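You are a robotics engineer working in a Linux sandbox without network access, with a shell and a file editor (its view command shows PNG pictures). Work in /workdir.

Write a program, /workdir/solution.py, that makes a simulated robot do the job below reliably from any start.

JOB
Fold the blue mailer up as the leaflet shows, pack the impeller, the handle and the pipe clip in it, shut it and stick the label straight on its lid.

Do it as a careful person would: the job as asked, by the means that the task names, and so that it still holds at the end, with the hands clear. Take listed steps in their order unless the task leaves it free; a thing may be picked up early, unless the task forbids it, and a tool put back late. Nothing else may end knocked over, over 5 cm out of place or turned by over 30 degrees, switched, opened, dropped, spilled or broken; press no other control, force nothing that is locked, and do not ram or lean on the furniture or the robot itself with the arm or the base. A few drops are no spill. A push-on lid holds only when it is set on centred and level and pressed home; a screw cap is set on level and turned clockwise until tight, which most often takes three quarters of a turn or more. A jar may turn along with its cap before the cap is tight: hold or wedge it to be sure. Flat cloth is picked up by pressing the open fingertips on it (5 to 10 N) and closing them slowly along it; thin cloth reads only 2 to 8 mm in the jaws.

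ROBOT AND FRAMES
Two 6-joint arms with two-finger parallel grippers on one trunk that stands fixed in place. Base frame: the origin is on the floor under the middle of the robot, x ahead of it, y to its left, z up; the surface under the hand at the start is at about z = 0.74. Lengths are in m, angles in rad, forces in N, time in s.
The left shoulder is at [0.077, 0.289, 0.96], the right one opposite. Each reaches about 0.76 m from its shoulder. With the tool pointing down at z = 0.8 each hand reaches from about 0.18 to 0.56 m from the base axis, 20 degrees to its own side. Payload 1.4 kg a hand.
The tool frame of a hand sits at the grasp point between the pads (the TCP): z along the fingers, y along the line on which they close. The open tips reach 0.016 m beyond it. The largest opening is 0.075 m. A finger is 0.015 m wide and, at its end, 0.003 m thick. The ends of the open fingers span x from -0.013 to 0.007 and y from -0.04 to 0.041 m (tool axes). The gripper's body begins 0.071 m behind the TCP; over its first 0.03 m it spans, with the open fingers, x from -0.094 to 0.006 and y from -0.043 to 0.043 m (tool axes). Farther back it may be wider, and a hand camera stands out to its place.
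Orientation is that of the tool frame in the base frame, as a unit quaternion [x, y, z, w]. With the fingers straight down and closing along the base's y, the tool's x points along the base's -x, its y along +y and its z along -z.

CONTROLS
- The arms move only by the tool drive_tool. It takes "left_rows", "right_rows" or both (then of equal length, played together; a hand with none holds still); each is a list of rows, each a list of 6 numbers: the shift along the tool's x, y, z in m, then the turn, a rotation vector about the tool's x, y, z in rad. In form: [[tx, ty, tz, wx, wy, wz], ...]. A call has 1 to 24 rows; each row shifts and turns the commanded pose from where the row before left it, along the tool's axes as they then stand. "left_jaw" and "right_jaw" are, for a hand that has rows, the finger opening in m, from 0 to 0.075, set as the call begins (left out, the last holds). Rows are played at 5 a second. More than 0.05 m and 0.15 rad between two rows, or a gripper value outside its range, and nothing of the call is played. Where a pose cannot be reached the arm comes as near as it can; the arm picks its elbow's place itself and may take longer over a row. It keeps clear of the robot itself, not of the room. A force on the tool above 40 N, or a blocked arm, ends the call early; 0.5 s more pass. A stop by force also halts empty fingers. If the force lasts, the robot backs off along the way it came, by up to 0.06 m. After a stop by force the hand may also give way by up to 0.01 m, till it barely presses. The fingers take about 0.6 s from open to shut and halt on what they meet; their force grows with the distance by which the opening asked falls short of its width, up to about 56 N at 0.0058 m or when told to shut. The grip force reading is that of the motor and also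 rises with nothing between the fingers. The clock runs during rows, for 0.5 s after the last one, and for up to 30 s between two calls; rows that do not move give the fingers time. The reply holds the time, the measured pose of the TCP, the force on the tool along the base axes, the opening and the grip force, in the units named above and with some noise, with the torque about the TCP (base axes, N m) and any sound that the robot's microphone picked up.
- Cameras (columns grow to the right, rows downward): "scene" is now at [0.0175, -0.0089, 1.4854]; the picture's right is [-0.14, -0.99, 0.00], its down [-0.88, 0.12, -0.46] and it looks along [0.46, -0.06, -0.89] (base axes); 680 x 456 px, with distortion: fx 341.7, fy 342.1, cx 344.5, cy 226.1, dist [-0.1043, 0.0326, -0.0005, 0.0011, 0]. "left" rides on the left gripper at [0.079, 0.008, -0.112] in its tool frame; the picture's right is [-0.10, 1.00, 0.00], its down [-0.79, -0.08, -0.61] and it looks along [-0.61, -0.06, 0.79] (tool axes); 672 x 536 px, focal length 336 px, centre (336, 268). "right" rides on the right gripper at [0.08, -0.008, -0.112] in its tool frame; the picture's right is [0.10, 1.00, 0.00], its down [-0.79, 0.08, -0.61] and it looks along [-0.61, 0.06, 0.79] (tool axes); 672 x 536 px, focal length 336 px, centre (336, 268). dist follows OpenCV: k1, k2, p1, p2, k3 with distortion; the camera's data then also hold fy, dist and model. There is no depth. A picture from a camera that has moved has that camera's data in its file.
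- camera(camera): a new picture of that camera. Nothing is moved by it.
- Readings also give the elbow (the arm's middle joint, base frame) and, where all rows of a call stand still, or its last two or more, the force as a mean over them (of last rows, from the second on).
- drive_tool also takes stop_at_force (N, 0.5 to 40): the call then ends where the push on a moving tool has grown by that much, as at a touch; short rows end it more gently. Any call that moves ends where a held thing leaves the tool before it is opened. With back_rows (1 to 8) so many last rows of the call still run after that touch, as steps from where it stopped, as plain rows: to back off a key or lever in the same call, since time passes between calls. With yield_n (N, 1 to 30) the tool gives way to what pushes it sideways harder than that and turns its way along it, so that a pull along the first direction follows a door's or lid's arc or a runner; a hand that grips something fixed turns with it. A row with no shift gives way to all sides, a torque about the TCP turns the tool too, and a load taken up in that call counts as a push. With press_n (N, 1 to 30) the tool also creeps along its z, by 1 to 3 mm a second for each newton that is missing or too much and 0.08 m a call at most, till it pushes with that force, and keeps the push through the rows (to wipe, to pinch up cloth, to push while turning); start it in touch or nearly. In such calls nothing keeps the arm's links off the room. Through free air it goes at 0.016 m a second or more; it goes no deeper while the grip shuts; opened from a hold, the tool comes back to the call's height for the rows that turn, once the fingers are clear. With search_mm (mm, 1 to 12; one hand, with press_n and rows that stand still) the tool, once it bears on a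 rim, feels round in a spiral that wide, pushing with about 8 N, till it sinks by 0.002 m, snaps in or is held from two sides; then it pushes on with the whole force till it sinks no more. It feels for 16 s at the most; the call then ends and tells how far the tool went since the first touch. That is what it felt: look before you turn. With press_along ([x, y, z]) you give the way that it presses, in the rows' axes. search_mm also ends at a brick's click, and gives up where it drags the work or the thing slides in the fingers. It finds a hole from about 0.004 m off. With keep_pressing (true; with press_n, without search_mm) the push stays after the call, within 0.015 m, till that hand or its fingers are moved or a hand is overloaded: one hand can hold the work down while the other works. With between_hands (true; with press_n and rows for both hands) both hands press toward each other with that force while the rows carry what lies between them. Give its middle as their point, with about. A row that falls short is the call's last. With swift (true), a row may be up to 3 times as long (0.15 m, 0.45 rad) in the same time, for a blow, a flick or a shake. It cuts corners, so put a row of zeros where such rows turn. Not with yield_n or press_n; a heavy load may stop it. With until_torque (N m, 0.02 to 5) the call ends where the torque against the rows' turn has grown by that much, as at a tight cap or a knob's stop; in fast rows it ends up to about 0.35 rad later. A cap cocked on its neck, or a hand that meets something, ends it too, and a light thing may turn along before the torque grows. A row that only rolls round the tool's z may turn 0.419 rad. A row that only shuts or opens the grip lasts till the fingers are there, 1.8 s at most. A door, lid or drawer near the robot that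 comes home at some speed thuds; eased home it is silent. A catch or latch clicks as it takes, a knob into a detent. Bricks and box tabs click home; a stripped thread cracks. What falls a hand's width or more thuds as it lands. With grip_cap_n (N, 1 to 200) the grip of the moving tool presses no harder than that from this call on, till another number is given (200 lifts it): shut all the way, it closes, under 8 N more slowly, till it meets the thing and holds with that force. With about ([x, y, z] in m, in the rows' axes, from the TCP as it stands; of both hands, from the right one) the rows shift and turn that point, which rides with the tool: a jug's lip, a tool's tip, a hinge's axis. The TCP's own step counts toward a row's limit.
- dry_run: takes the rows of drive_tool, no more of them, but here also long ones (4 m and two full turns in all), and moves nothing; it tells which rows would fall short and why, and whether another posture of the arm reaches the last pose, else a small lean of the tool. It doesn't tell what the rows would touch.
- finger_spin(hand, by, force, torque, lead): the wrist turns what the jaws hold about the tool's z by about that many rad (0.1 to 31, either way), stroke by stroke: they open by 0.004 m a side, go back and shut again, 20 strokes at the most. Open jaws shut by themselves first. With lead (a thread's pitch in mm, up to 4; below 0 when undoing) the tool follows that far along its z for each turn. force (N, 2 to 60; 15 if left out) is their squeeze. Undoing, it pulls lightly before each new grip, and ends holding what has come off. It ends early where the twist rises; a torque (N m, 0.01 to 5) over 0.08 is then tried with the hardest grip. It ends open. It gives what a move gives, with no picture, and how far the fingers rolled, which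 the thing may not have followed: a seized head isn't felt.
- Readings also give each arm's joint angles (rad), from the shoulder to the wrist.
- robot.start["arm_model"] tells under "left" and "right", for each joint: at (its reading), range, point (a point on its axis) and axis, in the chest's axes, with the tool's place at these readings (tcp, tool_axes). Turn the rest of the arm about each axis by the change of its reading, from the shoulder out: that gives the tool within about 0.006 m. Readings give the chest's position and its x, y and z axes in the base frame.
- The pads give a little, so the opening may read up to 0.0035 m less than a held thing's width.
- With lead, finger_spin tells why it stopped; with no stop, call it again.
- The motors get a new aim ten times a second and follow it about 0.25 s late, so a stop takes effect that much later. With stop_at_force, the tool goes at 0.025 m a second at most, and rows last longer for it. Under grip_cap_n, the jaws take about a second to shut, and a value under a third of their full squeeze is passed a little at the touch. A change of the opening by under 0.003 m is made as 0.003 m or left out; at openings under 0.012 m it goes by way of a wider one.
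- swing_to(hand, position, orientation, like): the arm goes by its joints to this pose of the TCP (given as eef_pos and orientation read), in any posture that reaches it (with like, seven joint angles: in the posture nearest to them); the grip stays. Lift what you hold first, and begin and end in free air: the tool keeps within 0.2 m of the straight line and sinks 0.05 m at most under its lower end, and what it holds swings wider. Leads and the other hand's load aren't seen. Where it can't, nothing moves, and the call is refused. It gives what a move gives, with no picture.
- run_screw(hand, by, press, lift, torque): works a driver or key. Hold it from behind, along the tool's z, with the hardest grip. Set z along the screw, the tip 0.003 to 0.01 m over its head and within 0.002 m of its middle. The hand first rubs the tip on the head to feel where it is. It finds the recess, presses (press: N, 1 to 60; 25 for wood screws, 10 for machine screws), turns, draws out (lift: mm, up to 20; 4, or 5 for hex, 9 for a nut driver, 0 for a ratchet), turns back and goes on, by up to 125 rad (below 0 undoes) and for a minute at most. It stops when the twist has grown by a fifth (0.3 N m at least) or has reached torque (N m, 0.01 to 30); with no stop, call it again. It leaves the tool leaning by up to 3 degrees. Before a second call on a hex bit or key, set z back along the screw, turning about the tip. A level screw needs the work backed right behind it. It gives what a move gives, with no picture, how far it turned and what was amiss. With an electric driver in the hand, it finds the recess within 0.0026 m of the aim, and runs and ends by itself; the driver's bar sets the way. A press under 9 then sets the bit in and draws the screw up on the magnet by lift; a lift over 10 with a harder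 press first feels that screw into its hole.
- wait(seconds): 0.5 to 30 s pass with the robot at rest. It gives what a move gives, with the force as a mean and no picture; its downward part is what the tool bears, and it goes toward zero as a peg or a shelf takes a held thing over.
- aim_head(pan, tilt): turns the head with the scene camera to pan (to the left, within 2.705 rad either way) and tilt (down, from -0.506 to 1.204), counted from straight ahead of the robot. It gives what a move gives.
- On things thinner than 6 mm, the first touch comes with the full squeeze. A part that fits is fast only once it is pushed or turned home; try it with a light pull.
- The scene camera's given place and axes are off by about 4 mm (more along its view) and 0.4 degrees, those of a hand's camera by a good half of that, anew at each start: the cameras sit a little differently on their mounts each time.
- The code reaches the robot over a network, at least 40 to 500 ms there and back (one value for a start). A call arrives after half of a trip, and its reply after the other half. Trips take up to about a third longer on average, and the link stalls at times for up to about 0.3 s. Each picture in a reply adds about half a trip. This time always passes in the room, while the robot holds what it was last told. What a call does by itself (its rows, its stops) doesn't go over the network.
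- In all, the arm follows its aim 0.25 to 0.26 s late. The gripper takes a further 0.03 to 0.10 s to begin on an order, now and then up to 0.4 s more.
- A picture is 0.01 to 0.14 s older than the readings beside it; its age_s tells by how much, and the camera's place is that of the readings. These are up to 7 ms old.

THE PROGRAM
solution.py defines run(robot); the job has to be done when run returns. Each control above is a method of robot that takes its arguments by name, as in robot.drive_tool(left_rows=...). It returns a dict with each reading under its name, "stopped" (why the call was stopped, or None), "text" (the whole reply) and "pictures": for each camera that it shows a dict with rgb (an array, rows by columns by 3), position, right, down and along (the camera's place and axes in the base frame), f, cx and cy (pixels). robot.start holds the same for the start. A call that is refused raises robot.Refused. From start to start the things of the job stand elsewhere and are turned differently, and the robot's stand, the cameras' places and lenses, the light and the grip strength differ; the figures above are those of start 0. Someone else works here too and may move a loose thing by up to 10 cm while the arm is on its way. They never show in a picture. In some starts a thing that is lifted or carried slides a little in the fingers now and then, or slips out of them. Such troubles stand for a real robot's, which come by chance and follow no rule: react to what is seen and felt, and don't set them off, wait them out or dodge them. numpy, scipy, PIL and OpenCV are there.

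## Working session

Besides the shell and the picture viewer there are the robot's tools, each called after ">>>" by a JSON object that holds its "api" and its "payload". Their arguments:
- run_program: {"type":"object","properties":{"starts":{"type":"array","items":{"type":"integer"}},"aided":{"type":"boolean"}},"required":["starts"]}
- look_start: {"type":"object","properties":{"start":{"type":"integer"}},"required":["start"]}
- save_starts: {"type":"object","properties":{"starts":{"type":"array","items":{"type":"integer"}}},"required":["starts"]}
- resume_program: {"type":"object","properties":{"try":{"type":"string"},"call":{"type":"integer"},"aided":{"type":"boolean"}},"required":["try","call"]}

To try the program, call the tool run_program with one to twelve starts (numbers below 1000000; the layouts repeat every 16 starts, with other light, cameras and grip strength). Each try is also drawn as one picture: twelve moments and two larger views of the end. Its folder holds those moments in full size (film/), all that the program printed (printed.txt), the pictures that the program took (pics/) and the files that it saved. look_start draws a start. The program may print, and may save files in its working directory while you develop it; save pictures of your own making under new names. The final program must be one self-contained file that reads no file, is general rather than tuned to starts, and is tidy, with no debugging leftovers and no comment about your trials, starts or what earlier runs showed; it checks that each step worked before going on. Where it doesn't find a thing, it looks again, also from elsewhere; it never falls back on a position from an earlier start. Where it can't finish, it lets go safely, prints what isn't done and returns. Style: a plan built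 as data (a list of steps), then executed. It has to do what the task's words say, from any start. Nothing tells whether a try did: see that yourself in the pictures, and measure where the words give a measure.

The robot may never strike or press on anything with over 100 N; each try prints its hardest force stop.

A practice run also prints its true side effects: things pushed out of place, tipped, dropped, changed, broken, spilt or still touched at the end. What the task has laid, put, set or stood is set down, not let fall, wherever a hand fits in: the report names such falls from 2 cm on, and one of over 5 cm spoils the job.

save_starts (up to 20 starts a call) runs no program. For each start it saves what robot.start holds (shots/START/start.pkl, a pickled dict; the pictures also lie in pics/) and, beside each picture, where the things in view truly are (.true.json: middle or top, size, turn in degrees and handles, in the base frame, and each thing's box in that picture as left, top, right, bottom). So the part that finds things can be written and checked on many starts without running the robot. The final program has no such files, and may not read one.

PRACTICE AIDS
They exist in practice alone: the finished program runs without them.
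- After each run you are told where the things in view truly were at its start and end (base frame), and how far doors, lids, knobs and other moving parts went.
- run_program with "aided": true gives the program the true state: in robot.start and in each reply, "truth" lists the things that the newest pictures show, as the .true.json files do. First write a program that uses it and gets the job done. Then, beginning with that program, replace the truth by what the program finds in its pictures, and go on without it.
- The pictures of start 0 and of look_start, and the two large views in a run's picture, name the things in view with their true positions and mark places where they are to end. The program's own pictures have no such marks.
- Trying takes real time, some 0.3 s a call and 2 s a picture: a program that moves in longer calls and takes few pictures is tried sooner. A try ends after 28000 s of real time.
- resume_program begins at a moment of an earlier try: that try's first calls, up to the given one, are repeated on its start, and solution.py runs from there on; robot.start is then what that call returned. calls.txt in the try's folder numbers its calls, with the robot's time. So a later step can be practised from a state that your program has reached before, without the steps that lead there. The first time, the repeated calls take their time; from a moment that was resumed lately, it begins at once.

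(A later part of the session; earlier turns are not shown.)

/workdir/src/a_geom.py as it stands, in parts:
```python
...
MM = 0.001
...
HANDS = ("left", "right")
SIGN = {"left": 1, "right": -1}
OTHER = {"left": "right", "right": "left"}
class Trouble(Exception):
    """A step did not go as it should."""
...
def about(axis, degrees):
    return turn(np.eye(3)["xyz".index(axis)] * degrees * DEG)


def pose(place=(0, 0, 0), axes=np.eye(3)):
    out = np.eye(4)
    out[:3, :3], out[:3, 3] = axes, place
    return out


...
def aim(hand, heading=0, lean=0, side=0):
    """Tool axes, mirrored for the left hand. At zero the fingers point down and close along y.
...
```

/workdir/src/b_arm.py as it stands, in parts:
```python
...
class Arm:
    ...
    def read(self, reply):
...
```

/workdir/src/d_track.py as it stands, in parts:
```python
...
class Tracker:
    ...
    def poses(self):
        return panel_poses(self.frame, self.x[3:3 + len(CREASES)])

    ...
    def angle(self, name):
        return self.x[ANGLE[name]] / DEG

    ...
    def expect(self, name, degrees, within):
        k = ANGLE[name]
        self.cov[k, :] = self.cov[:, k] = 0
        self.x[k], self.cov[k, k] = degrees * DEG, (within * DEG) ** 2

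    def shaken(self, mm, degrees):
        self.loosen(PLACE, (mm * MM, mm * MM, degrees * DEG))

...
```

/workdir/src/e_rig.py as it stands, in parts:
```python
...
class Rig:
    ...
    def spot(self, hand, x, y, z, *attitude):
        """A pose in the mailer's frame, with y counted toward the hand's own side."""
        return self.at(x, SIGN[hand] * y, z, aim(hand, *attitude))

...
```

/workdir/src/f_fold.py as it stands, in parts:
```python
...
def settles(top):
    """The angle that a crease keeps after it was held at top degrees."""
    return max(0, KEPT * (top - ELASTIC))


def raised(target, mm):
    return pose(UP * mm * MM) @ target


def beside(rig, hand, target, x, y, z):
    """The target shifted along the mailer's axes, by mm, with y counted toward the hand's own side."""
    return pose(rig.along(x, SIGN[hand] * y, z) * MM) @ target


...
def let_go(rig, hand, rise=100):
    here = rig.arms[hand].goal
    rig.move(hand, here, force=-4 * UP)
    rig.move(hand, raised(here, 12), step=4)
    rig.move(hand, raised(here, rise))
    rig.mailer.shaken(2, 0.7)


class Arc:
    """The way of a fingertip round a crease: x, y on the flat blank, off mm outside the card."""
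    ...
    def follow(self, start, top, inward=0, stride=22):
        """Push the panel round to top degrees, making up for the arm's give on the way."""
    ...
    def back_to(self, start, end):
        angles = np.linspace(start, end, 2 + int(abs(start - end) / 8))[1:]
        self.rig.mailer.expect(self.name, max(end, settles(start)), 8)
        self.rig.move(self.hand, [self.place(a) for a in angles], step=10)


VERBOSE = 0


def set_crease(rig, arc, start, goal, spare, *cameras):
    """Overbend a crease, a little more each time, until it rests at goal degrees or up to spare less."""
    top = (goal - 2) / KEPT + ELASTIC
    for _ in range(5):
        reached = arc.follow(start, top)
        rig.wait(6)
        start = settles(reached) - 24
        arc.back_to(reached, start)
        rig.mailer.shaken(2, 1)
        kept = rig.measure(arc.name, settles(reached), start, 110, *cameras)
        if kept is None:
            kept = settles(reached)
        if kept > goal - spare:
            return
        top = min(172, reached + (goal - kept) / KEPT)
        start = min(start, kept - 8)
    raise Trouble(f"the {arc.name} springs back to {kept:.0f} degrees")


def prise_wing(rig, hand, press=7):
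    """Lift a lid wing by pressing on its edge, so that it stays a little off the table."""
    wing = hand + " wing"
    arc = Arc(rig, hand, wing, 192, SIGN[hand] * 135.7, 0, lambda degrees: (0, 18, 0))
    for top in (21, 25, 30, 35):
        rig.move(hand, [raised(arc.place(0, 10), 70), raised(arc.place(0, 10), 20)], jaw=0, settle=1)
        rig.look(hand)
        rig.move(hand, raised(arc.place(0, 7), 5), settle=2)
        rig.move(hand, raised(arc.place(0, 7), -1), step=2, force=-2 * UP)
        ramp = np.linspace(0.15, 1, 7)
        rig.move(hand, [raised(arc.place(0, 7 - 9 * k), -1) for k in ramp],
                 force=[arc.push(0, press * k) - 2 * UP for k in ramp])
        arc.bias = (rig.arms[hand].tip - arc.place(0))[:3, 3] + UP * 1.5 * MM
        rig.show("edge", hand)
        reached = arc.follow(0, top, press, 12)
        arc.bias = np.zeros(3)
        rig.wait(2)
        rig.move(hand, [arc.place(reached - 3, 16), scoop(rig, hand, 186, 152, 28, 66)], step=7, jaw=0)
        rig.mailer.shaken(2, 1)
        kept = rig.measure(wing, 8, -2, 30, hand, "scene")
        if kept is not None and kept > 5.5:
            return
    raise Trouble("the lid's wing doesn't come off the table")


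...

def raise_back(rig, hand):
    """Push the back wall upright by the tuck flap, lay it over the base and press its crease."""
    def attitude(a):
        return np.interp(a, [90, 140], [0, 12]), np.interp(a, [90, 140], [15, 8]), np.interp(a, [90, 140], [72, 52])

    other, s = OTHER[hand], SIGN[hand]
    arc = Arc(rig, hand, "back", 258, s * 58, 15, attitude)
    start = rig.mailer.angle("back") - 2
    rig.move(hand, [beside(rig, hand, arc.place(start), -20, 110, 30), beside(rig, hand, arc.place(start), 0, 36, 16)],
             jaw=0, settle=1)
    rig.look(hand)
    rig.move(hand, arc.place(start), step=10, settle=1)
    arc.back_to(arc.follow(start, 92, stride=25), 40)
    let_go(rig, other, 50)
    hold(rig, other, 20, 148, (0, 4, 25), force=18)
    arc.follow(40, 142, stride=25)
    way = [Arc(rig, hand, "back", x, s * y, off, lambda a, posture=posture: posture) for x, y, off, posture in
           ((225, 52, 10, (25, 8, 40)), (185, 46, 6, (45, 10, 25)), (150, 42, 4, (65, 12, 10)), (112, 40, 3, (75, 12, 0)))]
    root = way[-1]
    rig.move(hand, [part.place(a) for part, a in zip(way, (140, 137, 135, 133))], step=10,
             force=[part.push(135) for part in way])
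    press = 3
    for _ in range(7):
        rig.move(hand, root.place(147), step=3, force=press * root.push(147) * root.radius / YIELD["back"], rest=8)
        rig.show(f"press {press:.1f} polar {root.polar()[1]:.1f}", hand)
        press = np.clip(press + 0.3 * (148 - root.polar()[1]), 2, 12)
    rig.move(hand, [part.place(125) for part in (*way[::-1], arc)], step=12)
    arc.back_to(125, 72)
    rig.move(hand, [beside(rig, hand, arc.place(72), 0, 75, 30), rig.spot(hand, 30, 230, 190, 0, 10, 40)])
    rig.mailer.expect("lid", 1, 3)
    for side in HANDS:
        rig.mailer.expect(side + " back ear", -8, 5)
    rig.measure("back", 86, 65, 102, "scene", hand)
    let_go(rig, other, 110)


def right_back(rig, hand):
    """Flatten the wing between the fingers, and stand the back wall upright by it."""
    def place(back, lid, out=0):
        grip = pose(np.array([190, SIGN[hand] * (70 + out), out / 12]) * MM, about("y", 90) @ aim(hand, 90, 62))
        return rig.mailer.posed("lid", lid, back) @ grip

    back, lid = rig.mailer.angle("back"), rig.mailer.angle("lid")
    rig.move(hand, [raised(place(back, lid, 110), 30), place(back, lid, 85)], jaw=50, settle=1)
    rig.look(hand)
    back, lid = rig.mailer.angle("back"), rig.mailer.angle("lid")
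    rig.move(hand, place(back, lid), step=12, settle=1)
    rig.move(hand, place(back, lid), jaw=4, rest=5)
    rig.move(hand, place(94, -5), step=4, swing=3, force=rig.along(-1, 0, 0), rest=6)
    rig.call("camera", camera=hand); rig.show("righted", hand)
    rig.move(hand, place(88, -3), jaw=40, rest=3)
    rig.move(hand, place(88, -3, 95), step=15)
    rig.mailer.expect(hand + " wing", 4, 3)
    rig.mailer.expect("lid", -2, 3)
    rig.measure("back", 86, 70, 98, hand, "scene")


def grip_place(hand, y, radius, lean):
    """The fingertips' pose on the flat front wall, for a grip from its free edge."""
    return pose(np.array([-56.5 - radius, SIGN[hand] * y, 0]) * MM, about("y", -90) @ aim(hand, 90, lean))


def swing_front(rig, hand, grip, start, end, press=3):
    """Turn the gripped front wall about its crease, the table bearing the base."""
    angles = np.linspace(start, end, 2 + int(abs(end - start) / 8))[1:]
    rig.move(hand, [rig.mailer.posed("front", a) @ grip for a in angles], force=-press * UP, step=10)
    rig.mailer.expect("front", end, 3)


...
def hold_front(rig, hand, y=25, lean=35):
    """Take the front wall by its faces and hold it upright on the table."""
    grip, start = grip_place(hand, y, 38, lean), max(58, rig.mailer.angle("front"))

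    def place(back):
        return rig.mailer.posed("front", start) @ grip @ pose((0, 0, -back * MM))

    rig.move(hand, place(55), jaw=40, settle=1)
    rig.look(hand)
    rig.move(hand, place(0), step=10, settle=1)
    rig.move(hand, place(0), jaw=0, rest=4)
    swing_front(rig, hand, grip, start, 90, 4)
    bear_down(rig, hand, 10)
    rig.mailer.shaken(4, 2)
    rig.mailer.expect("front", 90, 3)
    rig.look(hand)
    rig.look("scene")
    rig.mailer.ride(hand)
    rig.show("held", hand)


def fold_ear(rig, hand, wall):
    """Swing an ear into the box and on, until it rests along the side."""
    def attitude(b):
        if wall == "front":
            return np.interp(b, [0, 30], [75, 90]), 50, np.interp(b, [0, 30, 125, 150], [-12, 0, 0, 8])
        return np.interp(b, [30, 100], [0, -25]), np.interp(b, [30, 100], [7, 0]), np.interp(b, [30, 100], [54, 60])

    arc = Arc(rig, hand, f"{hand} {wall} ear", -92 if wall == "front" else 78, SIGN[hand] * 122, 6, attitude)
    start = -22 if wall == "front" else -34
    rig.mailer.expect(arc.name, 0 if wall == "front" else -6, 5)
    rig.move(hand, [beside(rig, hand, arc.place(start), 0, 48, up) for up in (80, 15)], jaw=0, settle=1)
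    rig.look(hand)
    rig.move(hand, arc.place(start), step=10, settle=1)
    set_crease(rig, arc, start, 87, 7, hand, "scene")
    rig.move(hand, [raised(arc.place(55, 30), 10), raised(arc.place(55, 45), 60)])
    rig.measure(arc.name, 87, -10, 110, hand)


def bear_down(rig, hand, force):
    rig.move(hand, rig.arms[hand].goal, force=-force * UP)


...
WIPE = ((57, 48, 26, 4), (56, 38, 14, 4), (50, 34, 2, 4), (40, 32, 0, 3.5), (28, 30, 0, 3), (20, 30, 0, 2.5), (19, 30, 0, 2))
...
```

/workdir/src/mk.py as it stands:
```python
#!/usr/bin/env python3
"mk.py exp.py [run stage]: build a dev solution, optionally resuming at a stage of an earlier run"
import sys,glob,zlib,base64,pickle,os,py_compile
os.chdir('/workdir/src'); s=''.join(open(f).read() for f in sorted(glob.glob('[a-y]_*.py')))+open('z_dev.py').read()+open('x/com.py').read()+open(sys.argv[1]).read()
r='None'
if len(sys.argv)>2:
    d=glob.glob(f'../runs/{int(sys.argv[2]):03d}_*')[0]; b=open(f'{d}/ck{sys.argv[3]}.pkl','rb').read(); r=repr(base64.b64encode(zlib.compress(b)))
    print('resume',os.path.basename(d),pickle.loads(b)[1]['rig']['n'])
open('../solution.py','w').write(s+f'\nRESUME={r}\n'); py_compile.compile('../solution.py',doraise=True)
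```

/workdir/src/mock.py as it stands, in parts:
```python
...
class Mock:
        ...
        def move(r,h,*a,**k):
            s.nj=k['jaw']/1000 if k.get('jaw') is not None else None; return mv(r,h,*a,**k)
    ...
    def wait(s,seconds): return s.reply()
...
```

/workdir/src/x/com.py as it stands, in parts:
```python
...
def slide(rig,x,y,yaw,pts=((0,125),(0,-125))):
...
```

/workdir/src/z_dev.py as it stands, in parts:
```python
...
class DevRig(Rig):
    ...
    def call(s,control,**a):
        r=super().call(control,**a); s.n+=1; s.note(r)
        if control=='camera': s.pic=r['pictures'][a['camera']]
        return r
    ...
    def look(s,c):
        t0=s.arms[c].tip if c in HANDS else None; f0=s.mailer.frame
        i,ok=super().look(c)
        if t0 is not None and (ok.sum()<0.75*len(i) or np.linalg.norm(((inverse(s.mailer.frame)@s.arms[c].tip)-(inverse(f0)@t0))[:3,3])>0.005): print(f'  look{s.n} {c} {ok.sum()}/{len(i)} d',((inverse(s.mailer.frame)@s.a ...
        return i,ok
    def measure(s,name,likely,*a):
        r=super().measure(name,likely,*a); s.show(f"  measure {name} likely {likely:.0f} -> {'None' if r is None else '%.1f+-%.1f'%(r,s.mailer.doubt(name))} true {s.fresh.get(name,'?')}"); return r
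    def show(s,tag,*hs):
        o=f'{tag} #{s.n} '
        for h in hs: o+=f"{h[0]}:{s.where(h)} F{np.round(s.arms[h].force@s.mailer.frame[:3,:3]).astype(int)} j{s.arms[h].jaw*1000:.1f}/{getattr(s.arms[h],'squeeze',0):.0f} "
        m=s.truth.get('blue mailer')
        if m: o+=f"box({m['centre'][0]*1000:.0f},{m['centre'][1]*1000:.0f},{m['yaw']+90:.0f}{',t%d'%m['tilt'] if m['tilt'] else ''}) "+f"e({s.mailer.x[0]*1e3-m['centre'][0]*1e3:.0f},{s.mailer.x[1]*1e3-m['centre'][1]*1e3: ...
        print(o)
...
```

>>> {"api": "resume_program", "payload": {"try": "069_start11", "call": 71, "aided": true}}

```text
start 11: the program ran to its end; ended at 478 s after 146 calls; force stops 0; side effects: wp mailer front is still touched; picture: runs/072_start11/film.png
truly, at the start (base frame, m): blue mailer middle [0.256, 0.042, 0.741], turned -98.0 degrees; impeller middle [0.341, 0.363, 0.748], turned -130.0 degrees; blue mailer inside top [0.26, 0.042, 0.743], turned -98.0 degrees; handle middle [0.527, 0.298, 0.748], turned 97.0 degrees; pipe clip middle [0.423, 0.427, 0.748], turned 170.0 degrees; label middle [0.232, -0.3, 0.815], turned -119.0 degrees; label feeder middle [0.264, -0.319, 0.777], turned -119.0 degrees; blue mailer right lid wing middle [0.419, -0.084, 0.741], turned to 0.0 degrees (shut 90.0, open 0.0); blue mailer right inner wall middle [0.228, -0.152, 0.741], turned to 0.0 degrees (shut 90.0, open 0.0); blue mailer right back ear middle [0.329, -0.079, 0.741], turned to 0.0 degrees (shut 90.0, open 0.0); blue mailer right wall top middle [0.234, -0.116, 0.741], turned to 0.0 degrees (shut 90.0, open 0.0); blue mailer right outer wall middle [0.239, -0.079, 0.741], turned to -0.0 degrees (shut 90.0, open 0.0); blue mailer lid middle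 [0.434, 0.017, 0.741], turned to -0.0 degrees (shut 90.0, open 0.0); blue mailer tuck flap middle [0.518, 0.006, 0.741], turned to -0.0 degrees (shut 90.0, open 0.0); blue mailer back wall middle [0.346, 0.03, 0.741], turned to -0.0 degrees (shut 90.0, open 0.0); blue mailer left inner wall middle [0.283, 0.237, 0.741], turned to 0.0 degrees (shut 90.0, open 0.0)
truly, at the end (base frame, m): blue mailer middle [0.408, 0.058, 0.741], turned -96.0 degrees; impeller middle [0.341, 0.363, 0.748], turned -130.0 degrees; blue mailer inside top [0.412, 0.057, 0.743], turned -96.0 degrees; pipe clip middle [0.423, 0.427, 0.748], turned 170.0 degrees; label middle [0.232, -0.3, 0.815], turned -119.0 degrees; blue mailer front wall middle [0.353, 0.063, 0.775], turned to 92.7 degrees (shut 90.0, open 0.0); blue mailer right front ear middle [0.342, -0.046, 0.774], turned to 1.1 degrees (shut 90.0, open 0.0); blue mailer left front ear middle [0.376, 0.168, 0.774], turned to 29.0 degrees (shut 90.0, open 0.0); blue mailer left back ear middle [0.463, 0.137, 0.781], turned to 91.1 degrees (shut 90.0, open 0.0); blue mailer left lid wing middle [0.52, 0.148, 0.856], turned to 12.6 degrees (shut 90.0, open 0.0); blue mailer right outer wall middle [0.395, -0.064, 0.742], turned to 0.1 degrees (shut 90.0, open 0.0); blue mailer left wall top middle [0.424, 0.217, 0.742], turned to 0.5 degrees (shut 90.0, open 0.0); blue mailer left outer wall middle [0.421, 0.179, 0.741], turned to -0.0 degrees (shut 90.0, open 0.0); blue mailer left inner wall middle [0.428, 0.253, 0.742], turned to -0.0 degrees (shut 90.0, open 0.0); blue mailer back wall middle [0.478, 0.05, 0.773], turned to 66.4 degrees (shut 90.0, open 0.0); blue mailer right wall top middle [0.391, -0.101, 0.742], turned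 to 0.3 degrees (shut 90.0, open 0.0)
truly, parts that move: blue mailer right lid wing turns from 90 (shut) to 0 (open) degrees: 0 at the start, 0 to 0.1 on the way, 0.1 at the end; blue mailer right inner wall turns from 90 (shut) to 0 (open) degrees: 0 at the start, 0 to 0 on the way, -0 at the end; blue mailer right back ear turns from 90 (shut) to 0 (open) degrees: 0 at the start, -19.7 to 0.1 on the way, -5.8 at the end; blue mailer right wall top turns from 90 (shut) to 0 (open) degrees: 0 at the start, 0 to 0.3 on the way, 0.3 at the end; blue mailer right outer wall turns from 90 (shut) to 0 (open) degrees: -0 at the start, -0 to 1.3 on the way, 0.1 at the end; blue mailer lid turns from 90 (shut) to 0 (open) degrees: -0 at the start, -1.2 to 8 on the way, -1.2 at the end; blue mailer tuck flap turns from 90 (shut) to 0 (open) degrees: -0 at the start, -0 to 0.8 on the way, 0.8 at the end; blue mailer back wall turns from 90 (shut) to 0 (open) degrees: -0 at the start, -0 to 144.9 on the way, 66.4 at the end
   1.8] F[-7 -4 10] j0.0/37 box(396,63,-1) e(-81,-40,-5) lbe=-8 rbe=-8
slid #124 l:[ 57.3 190.9   3.9] F[-8 -3 14] j0.0/41 r:[ 95.1 -70.5   1.9] F[-6 -3  8] j0.0/38 box(406,67,-1) e(-91,-44,-5) lbe=-8 rbe=-8
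placed #129 box(406,67,-1) e(-1,2,0) lbe=-8 lw=13
== 9 raise_front right @129 t=282.9
tipped #136 l:[159.7   8.8 117.2] F[-6  1 -1] j0.0/42 box(413,67,-1,t23) e(-8,1,0) back=69 lbe=-6 lw=13 rbe=-6
fork #139 r:[-86.5 -40.6  50.6] F[0 0 2] j56.1/0 box(412,67,-1,t23) e(-7,1,0) back=69 lbe=-6 lw=13
  !! 140 ['stopped in row 2 (right hand): the held thing left the tool; the commanded pose is now t
shut #144 r:[-80.8 -38.   55. ] F[0 0 2] j3.3/12 box(407,66,-3,t10) e(-2,2,2) back=66 front=43 lw=13
down #147 r:[-76.4 -40.3  35.1] F[-3 -3  6] j3.3/12 box(410,65,-3) e(-5,3,2) back=66 front=55 lw=13 rbe=-6
over #150 r:[-39.  -43.9  40.3] F[-3 -1  4] j3.3/10 box(419,65,-4) e(-14,3,3) back=67 front=98 lw=13 rbe=-6
  measure front likely 55 -> 56.3+-0.6 true 55.8 #153 box(410,66,-2) e(-1,1,0) back=67 front=56 lw=13 rbe=-6
== 10 hold_front right @153 t=340.7
  look156 right 99/152 d [-0.9  1.   0.2]
held #163 r:[-53.7 -27.1  38.9] F[-2 -3  9] j2.3/54 box(413,69,-3) e(-1,-0,0) back=68 front=90 lw=13
== 11 fold_ear left back @163 t=355.0
  look166 left 141/245 d [ 2.1 -1.4  0.1]
  arc 88 now 67 b-13 shift[-25.  -25.  -14.3] #179 l:[44.8 97.9 33.3] F[ 6 13  4] j0.0/41 box(399,64,-2) e(2,1,0) back=95 front=94 lbe=30 lw=13
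  measure left back ear likely 34 -> None true 16.8 #183 box(398,63,-2) e(-1,2,0) back=85 front=94 lbe=17 lw=13
  arc 151 now 152 b-1 shift[11.2  1.  -4.7] #191 l:[42.1 55.6 29.1] F[-3  1  4] j0.0/42 box(398,63,-2) e(-1,2,0) back=65 front=94 lbe=152 lw=13
  measure left back ear likely 88 -> 91.9+-1.0 true 91.2 #194 box(398,63,-2) e(0,1,0) back=65 front=94 lbe=91 lw=13
  measure left back ear likely 87 -> 91.3+-0.9 true 91.2 #196 box(398,63,-2) e(-0,2,0) back=65 front=94 lbe=91 lw=13
== 12 fold_ear left front @196 t=429.9
  arc 138 now 155 b-1 shift[14.5  0.4 -3.8] #211 l:[-34.8  55.1  39.5] F[-4  0  1] j0.0/42 box(408,58,-6) e(-3,3,2) back=66 front=93 lbe=91 lfe=36
  measure left front ear likely 90 -> None true 20.0 #215 box(408,58,-6) e(-3,1,0) back=66 front=93 lbe=91 lfe=20
  measure left front ear likely 87 -> 29.8+-0.5 true 29.0 #217 box(408,58,-6) e(-2,1,0) back=66 front=93 lbe=91 lfe=29 lw=13
== 13 right_back left @217 t=477.0
EXC Trouble("the left hand can't reach [0.522, 0.228, 0.899]") [('right_back', 971), ('move', 734), ('commands', 173)]
```

```bash
cd /workdir/src; cut -c1-200 ../runs/072*/printed.txt | head -18; ls ../runs/072*/look* | sed 's/.*look//' | tr '\n' ' '; ./sh.py 72 3 0.62 166 183 199 215 217 163
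```

```text
== 7 raise_back left @71 t=133.7
  look74 left 82/91 d [-0.4  3.6 -4.5]
  arc 92 now 92 b2 shift[-2.9 -2.7  0.2] #81 l:[ 63.   56.7 205.5] F[ 4  1 -1] j0.0/42 box(316,22,-6) e(-2,2,0) back=85 lw=13 lid=8
hold #91 r:[  15.1 -152.     0.1] F[-1  0 18] j0.0/37 box(317,22,-6) e(-3,2,0) back=39 lw=13
  arc 142 now 142 b-0 shift[-2.  -1.2 -2.8] #97 l:[-92.6  57.9 137.7] F[ 4  1 -1] j0.0/41 box(317,22,-6) e(-3,2,0) back=134 lw=13 lid=6
press 3.0 polar 145.0 #99 l:[ 2.2 44.5 44.1] F[1 0 8] j0.0/41 box(317,22,-6) e(-3,2,0) back=143 lbe=-13 lw=13 rbe=-13
press 3.9 polar 146.3 #100 l:[ 1.1 44.2 42.9] F[ 3 -1  8] j0.0/42 box(317,22,-6) e(-3,2,0) back=144 lbe=-16 lw=13 rbe=-16
press 4.4 polar 146.8 #101 l:[ 0.6 44.2 42.5] F[ 2 -1  8] j0.0/41 box(317,22,-6) e(-3,2,0) back=144 lbe=-18 lw=13 rbe=-18
press 4.8 polar 147.1 #102 l:[ 0.3 44.3 42.3] F[2 0 8] j0.0/42 box(317,22,-6) e(-3,2,0) back=144 lbe=-18 lw=13 rbe=-18
press 5.0 polar 147.4 #103 l:[ 0.1 44.2 42.1] F[2 0 8] j0.0/41 box(317,22,-6) e(-3,2,0) back=145 lbe=-19 lw=13 rbe=-19
press 5.2 polar 147.5 #104 l:[-0.  44.2 42. ] F[0 0 7] j0.0/41 box(317,22,-6) e(-3,2,0) back=145 lbe=-19 lw=13 rbe=-19
press 5.4 polar 147.6 #105 l:[-0.2 44.1 41.9] F[1 0 8] j0.0/42 box(317,22,-6) e(-3,2,0) back=145 lbe=-20 lw=13 rbe=-20
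  measure back likely 86 -> 85.9+-0.9 true 85.5 #109 box(317,22,-6) e(-2,2,0) back=86 lw=13 rbe=-8
== 8 slide 0.42 0.075 0 ((-15, 125), (-15, -125)) @112 t=246.6
  look119 right 124/175 d [ 0.5 -0.4 -1.5]
start #122 l:[-23.5 131.    3.7] F[-3  1 14] j0.0/42 r:[ -17.8 -130.6    2.5] F[ 0  0 10] j0.0/37 box(317,22,-6) e(-2,1,0) lbe=-8 rbe=-8
slid #123 l:[ 46.8 185.1   4. ] F[-7 -3 14] j0.0/42 r:[ 84.1 -76.8   1.8] F[-7 -4 10] j0.0/37 box(396,63,-1) e(-81,-40,-5) lbe=-8 rbe=-8
slid #124 l:[ 57.3 190.9   3.9] F[-8 -3 14] j0.0/41 r:[ 95.1 -70.5   1.9] F[-6 -3  8] j0.0/38 box(406,67,-1) e(-91,-44,-5) lbe=-8 rbe=-8
074.pkl 087.pkl 109.pkl 114.pkl 119.pkl 129.pkl 134.pkl 153.pkl 156.pkl 162.pkl 163.pkl 166.pkl 182.pkl 183.pkl 194.pkl 196.pkl 199.pkl 214.pkl 215.pkl 217.pkl 
```

View /tmp/m.png

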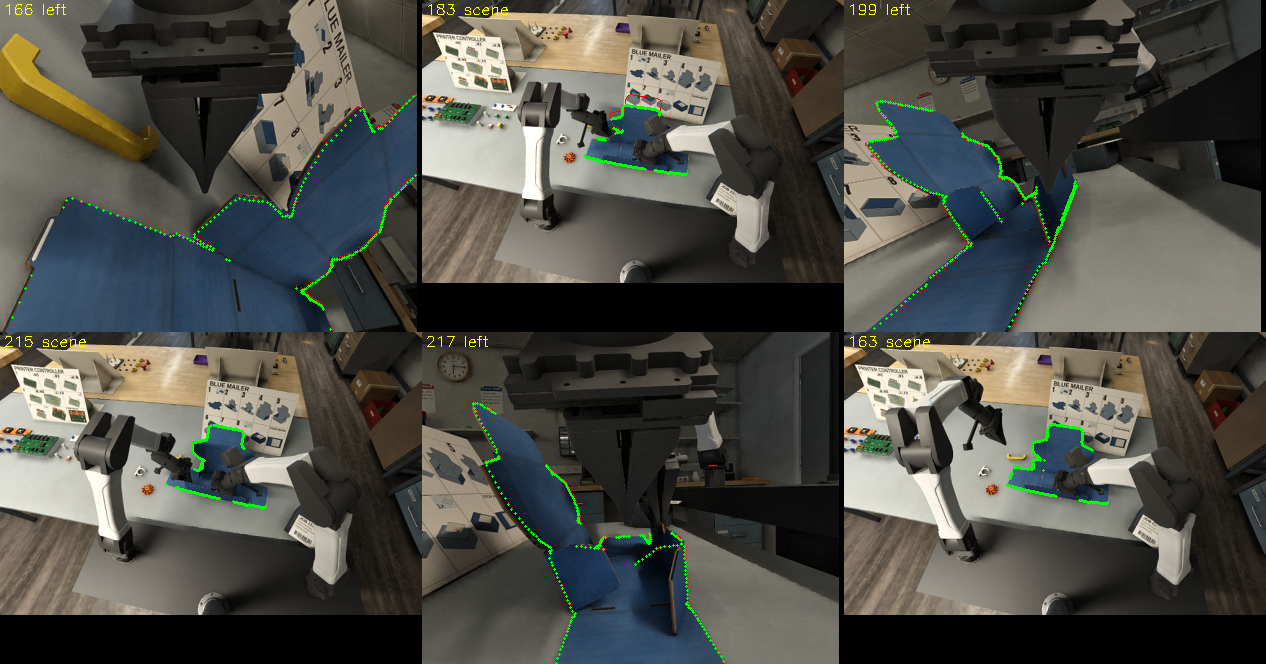

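```bash
cd /workdir/src
python3 - <<'E'
s=open('f_fold.py').read()
a=s.index('def right_back'); b=s.index('def grip_place')
s=s[:a]+'''def flatten_wing(rig, hand):
    """Pinch the wing and the lid together, so that the wing clears the side wall later on."""
    def place(out):
        grip = pose(np.array([190, SIGN[hand] * (68 + out), out / 12]) * MM, about("y", 90) @ aim(hand, 90, 55))
        return rig.mailer.poses["lid"] @ grip

    rig.move(hand, [raised(place(110), 30), place(85)], jaw=50, settle=1)
    rig.look(hand)
    rig.move(hand, place(0), step=12, settle=1)
    rig.move(hand, place(0), jaw=0, rest=8)
    rig.call("camera", camera=hand); rig.show("pinched", hand)
    rig.move(hand, place(0), jaw=40, rest=3)
    rig.move(hand, [place(85), raised(place(120), 30)], step=15)
    rig.mailer.shaken(2, 1)
    rig.mailer.expect("back", rig.mailer.angle("back"), 4)
    rig.measure(hand + " wing", 4, -8, 20, hand, "scene")


def right_back(rig, hand):
    """Undo the lean that the back wall has taken."""
    arc, start = behind_lid(rig, hand, 25)
    leave_lid(rig, hand, arc, arc.follow(start, 103))


'''+s[b:]
a=s.index('def raise_back'); b=s.index('    arc.back_to(arc.follow(start, 92')
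s=s[:a]+'''def behind_lid(rig, hand, lean):
    """Put the fingertips behind the tuck flap, from the side. Returns their way round the back crease."""
    def attitude(a):
        return np.interp(a, [90, 140], [0, 12]), np.interp(a, [90, 140], [lean, 8]), np.interp(a, [90, 140], [72, 52])

    arc = Arc(rig, hand, "back", 258, SIGN[hand] * 58, 15, attitude)
    start = rig.mailer.angle("back") - 2
    rig.move(hand, [beside(rig, hand, arc.place(start), -20, 110, 30), beside(rig, hand, arc.place(start), 0, 36, 16)],
             jaw=0, settle=1)
    rig.look(hand)
    rig.move(hand, arc.place(start), step=10, settle=1)
    return arc, start


def leave_lid(rig, hand, arc, reached):
    """Let the back wall spring back, and see where it stays."""
    arc.back_to(reached, 72)
    rig.move(hand, [beside(rig, hand, arc.place(72), 0, 75, 30), rig.spot(hand, 30, 230, 190, 0, 10, 40)])
    rig.mailer.expect("lid", 1, 3)
    return rig.measure("back", 86, 60, 102, "scene", hand)


def raise_back(rig, hand):
    """Push the back wall upright by the tuck flap, lay it over the base and press its crease."""
    other, s = OTHER[hand], SIGN[hand]
    arc, start = behind_lid(rig, hand, 15)
'''+s[b:]
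a=s.index('    arc.back_to(125, 72)'); b=s.index('    let_go(rig, other, 110)')
s=s[:a]+'''    for side in HANDS:
        rig.mailer.expect(side + " back ear", -8, 5)
    leave_lid(rig, hand, arc, 125)
'''+s[b:]
a=s.index('def set_crease'); b=s.index('def prise_wing')
s=s[:a]+s[b:]
a=s.index('def fold_ear'); b=s.index('def bear_down')
s=s[:a]+'''def survey(rig, hand):
    """Take the hand's camera over its side of the box."""
    rig.move(hand, rig.spot(hand, -5, 95, 140, 85, 8, -5))


def fold_ear(rig, hand, wall):
    """Swing an ear into the box and on, until it rests along the side."""
    def attitude(b):
        if wall == "front":
            return np.interp(b, [0, 30], [75, 90]), 50, np.interp(b, [0, 30, 125, 150], [-12, 0, 0, 8])
        return np.interp(b, [30, 100], [0, -25]), np.interp(b, [30, 100], [7, 0]), np.interp(b, [30, 100], [54, 62])

    arc = Arc(rig, hand, f"{hand} {wall} ear", -92 if wall == "front" else 76, SIGN[hand] * 122, 6, attitude)
    top, kept = 148, rig.mailer.angle(arc.name)
    rig.mailer.expect(arc.name, kept, 4)
    for _ in range(3):
        start = min(40, kept - 24)
        rig.move(hand, [beside(rig, hand, arc.place(start), 0, 48, up) for up in (80, 15)], jaw=0, settle=1)
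        rig.look(hand)
        rig.move(hand, arc.place(start), step=10, settle=1)
        reached = arc.follow(start, top)
        rig.wait(6)
        arc.back_to(reached, 60)
        rig.move(hand, [raised(arc.place(55, 30), 10), raised(arc.place(55, 55), 60)])
        survey(rig, hand)
        rig.mailer.shaken(2, 1)
        rig.mailer.expect("back", rig.mailer.angle("back"), 8)
        kept = rig.measure(arc.name, settles(reached), -12, 110, hand, "scene")
        if kept is None:
            kept = settles(reached)
        if kept > 80:
            return
        top = min(160, reached + 8)
    raise Trouble(f"the {arc.name} springs back to {kept:.0f} degrees")


'''+s[b:]
s=s.replace("swing_front(rig, hand, grip, start, 90, 4)","swing_front(rig, hand, grip, start, 85, 4)").replace('rig.mailer.expect("front", 90, 3)','rig.mailer.expect("front", 85, 3)')
s=s.replace("VERBOSE = 0","VERBOSE = 1")
open('f_fold.py','w').write(s)
E
cat > x/x7.py <<'E'
def fw(rig,hand):
    flatten_wing(rig,hand)
    VERB(0)
    slide(rig,0.42,0.075,0,((-15,125),(-15,-125)))
def VERB(v):
    global VERBOSE; VERBOSE=v
def ear(rig,h,w): VERB(w=='back'); fold_ear(rig,h,w); VERB(0)
VERBOSE=0
DEV=[(stop,)]*8+[(fw,'left'),(raise_front,'right'),(hold_front,'right'),(right_back,'left'),(ear,'left','back'),(ear,'left','front'),(right_back,'left'),(curl_wall,'left'),(wipe_wall,'left',WIPE),(lock_wall,'left'),(stop,)]
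E
./mk.py x/x7.py 72 8;  python3 mock.py 11 | cut -c1-420; ALL=1 python3 mock.py 11 | grep -E "== 1[234]"| cut -c1-420
```

```text
resume 072_start11 112
== 8 fw left @112
== 9 raise_front right @135
== 10 hold_front right @155
== 11 right_back left @163
== 12 ear left back @172
== 13 ear left front @200
== 14 right_back left @218
== 15 curl_wall left @228
== 16 wipe_wall left ((57, 48, 26, 4), (56, 38, 14
== 17 lock_wall left @253
EXC Trouble("the tabs of the left wall didn't click") [('lock_wall', 1158)]
== 12 ear left back @172 l:left back ear -4@175-196(30,61,23) l:cross -20@175-196(73,119,20) l:tuck 2@198-198(-7,108,125)
== 13 ear left front @200 l:cross -20@204-214(-63,122,37) l:left front ear -3@214-214(-31,61,39)
== 14 right_back left @218 l:cross -20@222-225(78,58,202)
```

```bash
cd /workdir/src; sed -i 's/rig.spot(hand, -5, 95, 140, 85, 8, -5)/rig.spot(hand, -8, 100, 135, 90, 12, -10)/' f_fold.py; ./mk.py x/x7.py 72 8;  ALL=1 python3 mock.py 11 | grep -E "== 1[234]"| cut -c1-420
```

```text
resume 072_start11 112
== 12 ear left back @172 l:left back ear -4@175-196(30,61,23) l:cross -20@175-196(73,119,20)
== 13 ear left front @200 l:cross -20@204-214(-63,122,37) l:left front ear -3@214-214(-31,61,39)
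== 14 right_back left @218 l:cross -20@222-225(78,58,202)
```

>>> {"api": "resume_program", "payload": {"try": "072_start11", "call": 112, "aided": true}}

```text
start 11: the program ran to its end; ended at 582 s after 172 calls; force stops 0; side effects: wp mailer front is still touched; picture: runs/073_start11/film.png
truly, at the start (base frame, m): blue mailer middle [0.256, 0.042, 0.741], turned -98.0 degrees; impeller middle [0.341, 0.363, 0.748], turned -130.0 degrees; blue mailer inside top [0.26, 0.042, 0.743], turned -98.0 degrees; handle middle [0.527, 0.298, 0.748], turned 97.0 degrees; pipe clip middle [0.423, 0.427, 0.748], turned 170.0 degrees; label middle [0.232, -0.3, 0.815], turned -119.0 degrees; label feeder middle [0.264, -0.319, 0.777], turned -119.0 degrees; blue mailer right lid wing middle [0.419, -0.084, 0.741], turned to 0.0 degrees (shut 90.0, open 0.0); blue mailer right inner wall middle [0.228, -0.152, 0.741], turned to 0.0 degrees (shut 90.0, open 0.0); blue mailer right back ear middle [0.329, -0.079, 0.741], turned to 0.0 degrees (shut 90.0, open 0.0); blue mailer right wall top middle [0.234, -0.116, 0.741], turned to 0.0 degrees (shut 90.0, open 0.0); blue mailer right outer wall middle [0.239, -0.079, 0.741], turned to -0.0 degrees (shut 90.0, open 0.0); blue mailer lid middle [0.434, 0.017, 0.741], turned to -0.0 degrees (shut 90.0, open 0.0); blue mailer tuck flap middle [0.518, 0.006, 0.741], turned to -0.0 degrees (shut 90.0, open 0.0); blue mailer back wall middle [0.346, 0.03, 0.741], turned to -0.0 degrees (shut 90.0, open 0.0); blue mailer left inner wall middle [0.283, 0.237, 0.741], turned to 0.0 degrees (shut 90.0, open 0.0)
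truly, at the end (base frame, m): blue mailer middle [0.404, 0.058, 0.742], turned -94.0 degrees; impeller middle [0.341, 0.363, 0.748], turned -130.0 degrees; blue mailer inside top [0.408, 0.058, 0.743], turned -94.0 degrees; handle middle [0.532, 0.299, 0.748], turned 96.0 degrees; pipe clip middle [0.423, 0.427, 0.748], turned 170.0 degrees; label middle [0.232, -0.3, 0.815], turned -119.0 degrees; blue mailer front wall middle [0.346, 0.062, 0.775], turned to 86.8 degrees (shut 90.0, open 0.0); blue mailer right front ear middle [0.34, -0.048, 0.774], turned to 1.3 degrees (shut 90.0, open 0.0); blue mailer left lid wing middle [0.468, 0.156, 0.864], turned to 9.0 degrees (shut 90.0, open 0.0); blue mailer left wall top middle [0.41, 0.143, 0.809], turned to 91.2 degrees (shut 90.0, open 0.0); blue mailer right outer wall middle [0.396, -0.064, 0.742], turned to 0.6 degrees (shut 90.0, open 0.0); blue mailer back wall middle [0.462, 0.054, 0.776], turned to 87.6 degrees (shut 90.0, open 0.0); blue mailer left outer wall middle [0.41, 0.146, 0.776], turned to 89.6 degrees (shut 90.0, open 0.0); blue mailer left inner wall middle [0.41, 0.139, 0.776], turned to 88.2 degrees (shut 90.0, open 0.0); blue mailer left back ear middle [0.443, 0.141, 0.775], turned to 89.5 degrees (shut 90.0, open 0.0); blue mailer right back ear middle [0.457, -0.056, 0.774], turned to -5.7 degrees (shut 90.0, open 0.0)
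truly, parts that move: blue mailer right lid wing turns from 90 (shut) to 0 (open) degrees: 0 at the start, 0 to 0.1 on the way, 0.1 at the end; blue mailer right inner wall turns from 90 (shut) to 0 (open) degrees: 0 at the start, 0 to 0 on the way, -0 at the end; blue mailer right back ear turns from 90 (shut) to 0 (open) degrees: 0 at the start, -19.7 to 0.1 on the way, -5.7 at the end; blue mailer right wall top turns from 90 (shut) to 0 (open) degrees: 0 at the start, 0 to 8.3 on the way, 8.3 at the end; blue mailer right outer wall turns from 90 (shut) to 0 (open) degrees: -0 at the start, -0 to 2.7 on the way, 0.6 at the end; blue mailer lid turns from 90 (shut) to 0 (open) degrees: -0 at the start, -0.7 to 9.7 on the way, 1.3 at the end; blue mailer tuck flap turns from 90 (shut) to 0 (open) degrees: -0 at the start, -0 to 0.8 on the way, 0.8 at the end; blue mailer back wall turns from 90 (shut) to 0 (open) degrees: -0 at the start, -0 to 144.9 on the way, 87.6 at the end
ure back likely 86 -> 85.9+-1.0 true 85.8 #242 box(409,66,-3) e(-2,3,-0) back=86 front=86 lbe=86 lfe=86 lw=9
== 15 curl_wall left @242 t=518.8
up #252 l:[ -3.6  97.5 118.3] F[ 3  2 -3] j0.0/39 box(404,57,-4) e(-1,6,1) back=84 front=87 lbe=88 lfe=88 li=5 lo=81 lt=6 lw=9
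== 16 wipe_wall left ((57, 48, 26, 4), (56, 38, 14, 4), (50, 34, 2, 4), (40, 32, 0, 3.5), (28, 30, 0, 3), (20, 30, 0, 2.5), (19, 30, 0, 2)) @254 t=543.4
stroke 57 48 [ 1.5 -0.1 -2.1] #256 l:[-6.5 62.6 71. ] F[ 1  2 -1] j47.9/0 box(404,57,-4) e(-0,6,1) back=84 front=87 lbe=90 lfe=90 li=12 lo=90 lt=71 lw=9
stroke 56 38 [ 2.9 -0.2 -2.6] #258 l:[-6.4 64.2 61.5] F[-3  4  6] j38.0/1 box(404,57,-4) e(-0,6,1) back=84 front=87 lbe=90 lfe=90 li=13 lo=90 lt=92 lw=9
stroke 50 34 [ 3.9 -0.2 -1.8] #260 l:[-2.5 64.9 49.2] F[-4  3  4] j33.7/2 box(404,57,-4) e(-0,6,1) back=85 front=87 lbe=90 lfe=90 li=38 lo=90 lt=95 lw=9
stroke 40 32 [ 5.  -0.3 -0.4] #262 l:[ 4.5 66.2 37.7] F[-4  3  5] j31.0/2 box(404,57,-4) e(-0,6,1) back=86 front=87 lbe=90 lfe=90 li=51 lo=90 lt=97 lw=9
stroke 28 30 [ 5.9 -0.3  2.1] #264 l:[12.9 69.3 23.9] F[-1  0  2] j30.0/1 box(404,57,-4) e(-0,6,1) back=86 front=87 lbe=90 lfe=90 li=59 lo=90 lt=98 lw=9
stroke 20 30 [ 7.5 -0.4  3.1] #266 l:[17.4 69.9 18.3] F[-1  0  3] j30.0/1 box(404,57,-4) e(-0,6,1) back=86 front=87 lbe=90 lfe=90 li=61 lo=90 lt=98 lw=9
stroke 19 30 [ 8.9 -0.5  3.6] #268 l:[17.7 69.4 18.1] F[-4  1  4] j30.0/1 box(404,57,-4) e(-0,6,1) back=86 front=87 lbe=90 lfe=90 li=61 lo=90 lt=98 lw=9
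== 17 lock_wall left @268 t=558.5
close #270 l:[17.2 76.  20.6] F[ 4  1 -2] j8.6/35 box(404,57,-4) e(-0,5,1) back=86 front=87 lbe=90 lfe=90 li=110 lo=90 lt=70 lw=9
drag 3 #272 l:[17.4 80.2 19.2] F[ 0 -1  6] j8.6/34 box(404,57,-4) e(-0,5,1) back=86 front=87 lbe=90 lfe=90 li=110 lo=90 lt=70 lw=9
drag 10 #274 l:[16.7 80.5 17.5] F[-3  1 14] j8.6/34 box(404,57,-4) e(0,5,1) back=86 front=87 lbe=90 lfe=90 li=110 lo=90 lt=70 lw=9
drag 16 #276 l:[15.9 81.1 16.4] F[-5 -1 20] j8.6/35 box(404,57,-4) e(0,5,0) back=86 front=87 lbe=90 lfe=90 li=109 lo=90 lt=71 lw=9
drag 22 #278 l:[13.5 82.3 12.6] F[-7  0 25] j8.6/34 box(404,57,-4) e(0,5,0) back=86 front=87 lbe=90 lfe=90 li=108 lo=90 lt=72 lw=9
drag 28 #280 l:[ 9.9 83.8  8.6] F[-5  0 29] j8.6/35 box(404,57,-4) e(0,6,0) back=86 front=87 lbe=90 lfe=90 li=108 lo=90 lt=73 lw=9
  !! 281 ['heard: click, click']
left #284 l:[ -3.9 164.6 123.1] F[ 0 -2 -3] j74.9/0 box(404,58,-4) e(0,5,1) back=88 front=87 lbe=90 lfe=90 li=88 lo=90 lt=91 lw=9
== 18 stop @284 t=581.9
```

```bash
cd /workdir/src; cut -c1-170 ../runs/073*/printed.txt | head -38 | grep -v "^start\|^slid"; grep -n "click" ../runs/073*/calls.txt | head; sed -n '278,285p' ../runs/073*/calls.txt | cut -c1-200
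```

```text
== 8 fw left @112 t=246.6
pinched #119 l:[ 63.9  67.8 134.9] F[-1  1  4] j2.3/54 box(316,23,-6) e(-1,1,0) back=85 lbe=-8 lw=2 lid=2 rbe=-8
  measure left wing likely 4 -> 9.5+-1.0 true 8.9 #122 box(316,23,-6) e(-1,1,0) lbe=-8 lw=9 rbe=-8
  !! 127 ['the left forearm leant on something, up to 6 N']
  !! 128 ['the left forearm leant on something, up to 7 N']
  !! 130 ['the left forearm leant on something, up to 8 N']
  !! 131 ['the left forearm leant on something, up to 7 N']
  !! 132 ['the left forearm leant on something, up to 7 N']
  !! 133 ['the left forearm leant on something, up to 6 N']
placed #139 box(402,65,-2) e(-2,2,1) lbe=-8 lw=9
== 9 raise_front right @139 t=301.1
tipped #146 l:[160.9  10.7 112.4] F[-5  1  1] j0.0/39 box(408,65,-2,t23) e(-8,2,1) back=68 lbe=-6 lw=9 rbe=-6
fork #149 r:[-87.4 -40.7  49.2] F[0 0 0] j55.4/0 box(408,65,-2,t22) e(-8,2,1) back=67 lbe=-6 lw=9
shut #153 r:[-77.7 -35.6  58.7] F[ 0 -1  3] j3.0/20 box(406,65,-5,t12) e(-6,2,4) back=65 front=41 lw=9
down #156 r:[-76.1 -39.5  34.9] F[-3 -2  4] j3.0/21 box(406,64,-4) e(-6,3,3) back=65 front=56 lw=9 rbe=-6
over #159 r:[-39.1 -44.   39.2] F[-3 -1  3] j2.6/20 box(413,65,-3) e(-13,2,2) back=65 front=99 lw=9
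  measure front likely 55 -> 56.7+-0.6 true 56.4 #162 box(406,65,-2) e(-1,1,1) back=66 front=56 lw=9 rbe=-6
== 10 hold_front right @162 t=357.8
held #172 r:[-56.6 -27.3  39.9] F[-2 -1  8] j2.3/54 box(408,67,-3) e(-1,1,0) back=67 front=85 lw=9
== 11 right_back left @172 t=371.8
  look175 left 60/84 d [ 2.3  2.6 -4.7]
  arc 103 now 103 b-0 shift[ 3.  -0.1  2.3] #180 l:[ 25.7  58.5 201.1] F[ 1  0 -2] j0.0/38 box(408,67,-3) e(-1,1,0) back=100 front=85 lw=9
  measure back likely 86 -> 85.9+-1.2 true 85.4 #183 box(408,67,-3) e(-0,1,1) back=85 front=85 lw=9
== 12 ear left back @183 t=398.4
   arc -9 now -11 b0 #190 l:[ 71.  120.5  16.4] F[ 5  0 -3] j0.0/39 box(408,67,-3) e(-1,2,0) back=85 front=85 lbe=-3 lw=9
   arc 11 now 13 b-1 #192 l:[ 55.4 121.6  20.1] F[ 6  0 -3] j0.0/39 box(408,67,-3) e(-1,2,0) back=87 front=85 lbe=12 lw=9
   arc 35 now 36 b1 #194 l:[ 40.6 119.6  23.2] F[ 3  2 -2] j0.0/39 box(408,67,-3) e(-1,2,0) back=89 front=85 lbe=35 lw=9
   arc 58 now 61 b-0 #196 l:[ 28.8 108.   25.1] F[ 4  3 -3] j0.0/39 box(408,67,-3) e(-1,2,0) back=89 front=85 lbe=58 lw=9
   arc 83 now 81 b0 #198 l:[22.5 97.1 24.6] F[ 3  3 -3] j0.0/39 box(408,67,-3) e(-1,2,0) back=89 front=85 lbe=77 lw=9
   arc 103 now 101 b1 #200 l:[19.8 83.6 23.7] F[0 3 1] j0.0/39 box(408,67,-3) e(-1,2,0) back=84 front=85 lbe=98 lw=9
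   arc 123 now 125 b-9 #202 l:[33.4 72.6 29.2] F[-2  2  2] j0.0/39 box(408,67,-3) e(-1,2,0) back=74 front=85 lbe=117 lw=9
   arc 139 now 143 b-2 #204 l:[32.3 60.3 25.8] F[-3  2  3] j0.0/39 box(408,67,-3) e(-1,2,0) back=71 front=85 lbe=137 lw=9
   arc 148 now 149 b-1 #206 l:[34.6 56.9 24.8] F[-3  2  4] j0.0/39 box(408,67,-3) e(-1,2,0) back=71 front=85 lbe=144 lw=9
  arc 148 now 149 b-1 shift[-7.2 -1.9 -5.9] #206 l:[34.6 56.9 24.8] F[-3  2  4] j0.0/39 box(408,67,-3) e(-1,2,0) back=71 front=85 lbe=144 lw=9
  measure left back ear likely 86 -> 81.7+-1.4 true 86.1 #211 box(408,67,-3) e(-0,2,1) back=71 front=86 lbe=86 lw=9 rbe=-6
278 571.4 s camera
279 573.5 s drive_tool
280 573.8 s camera
281 575.7 s drive_tool
282 577.9 s drive_tool
283 581.9 s drive_tool
284 582.1 s camera
```

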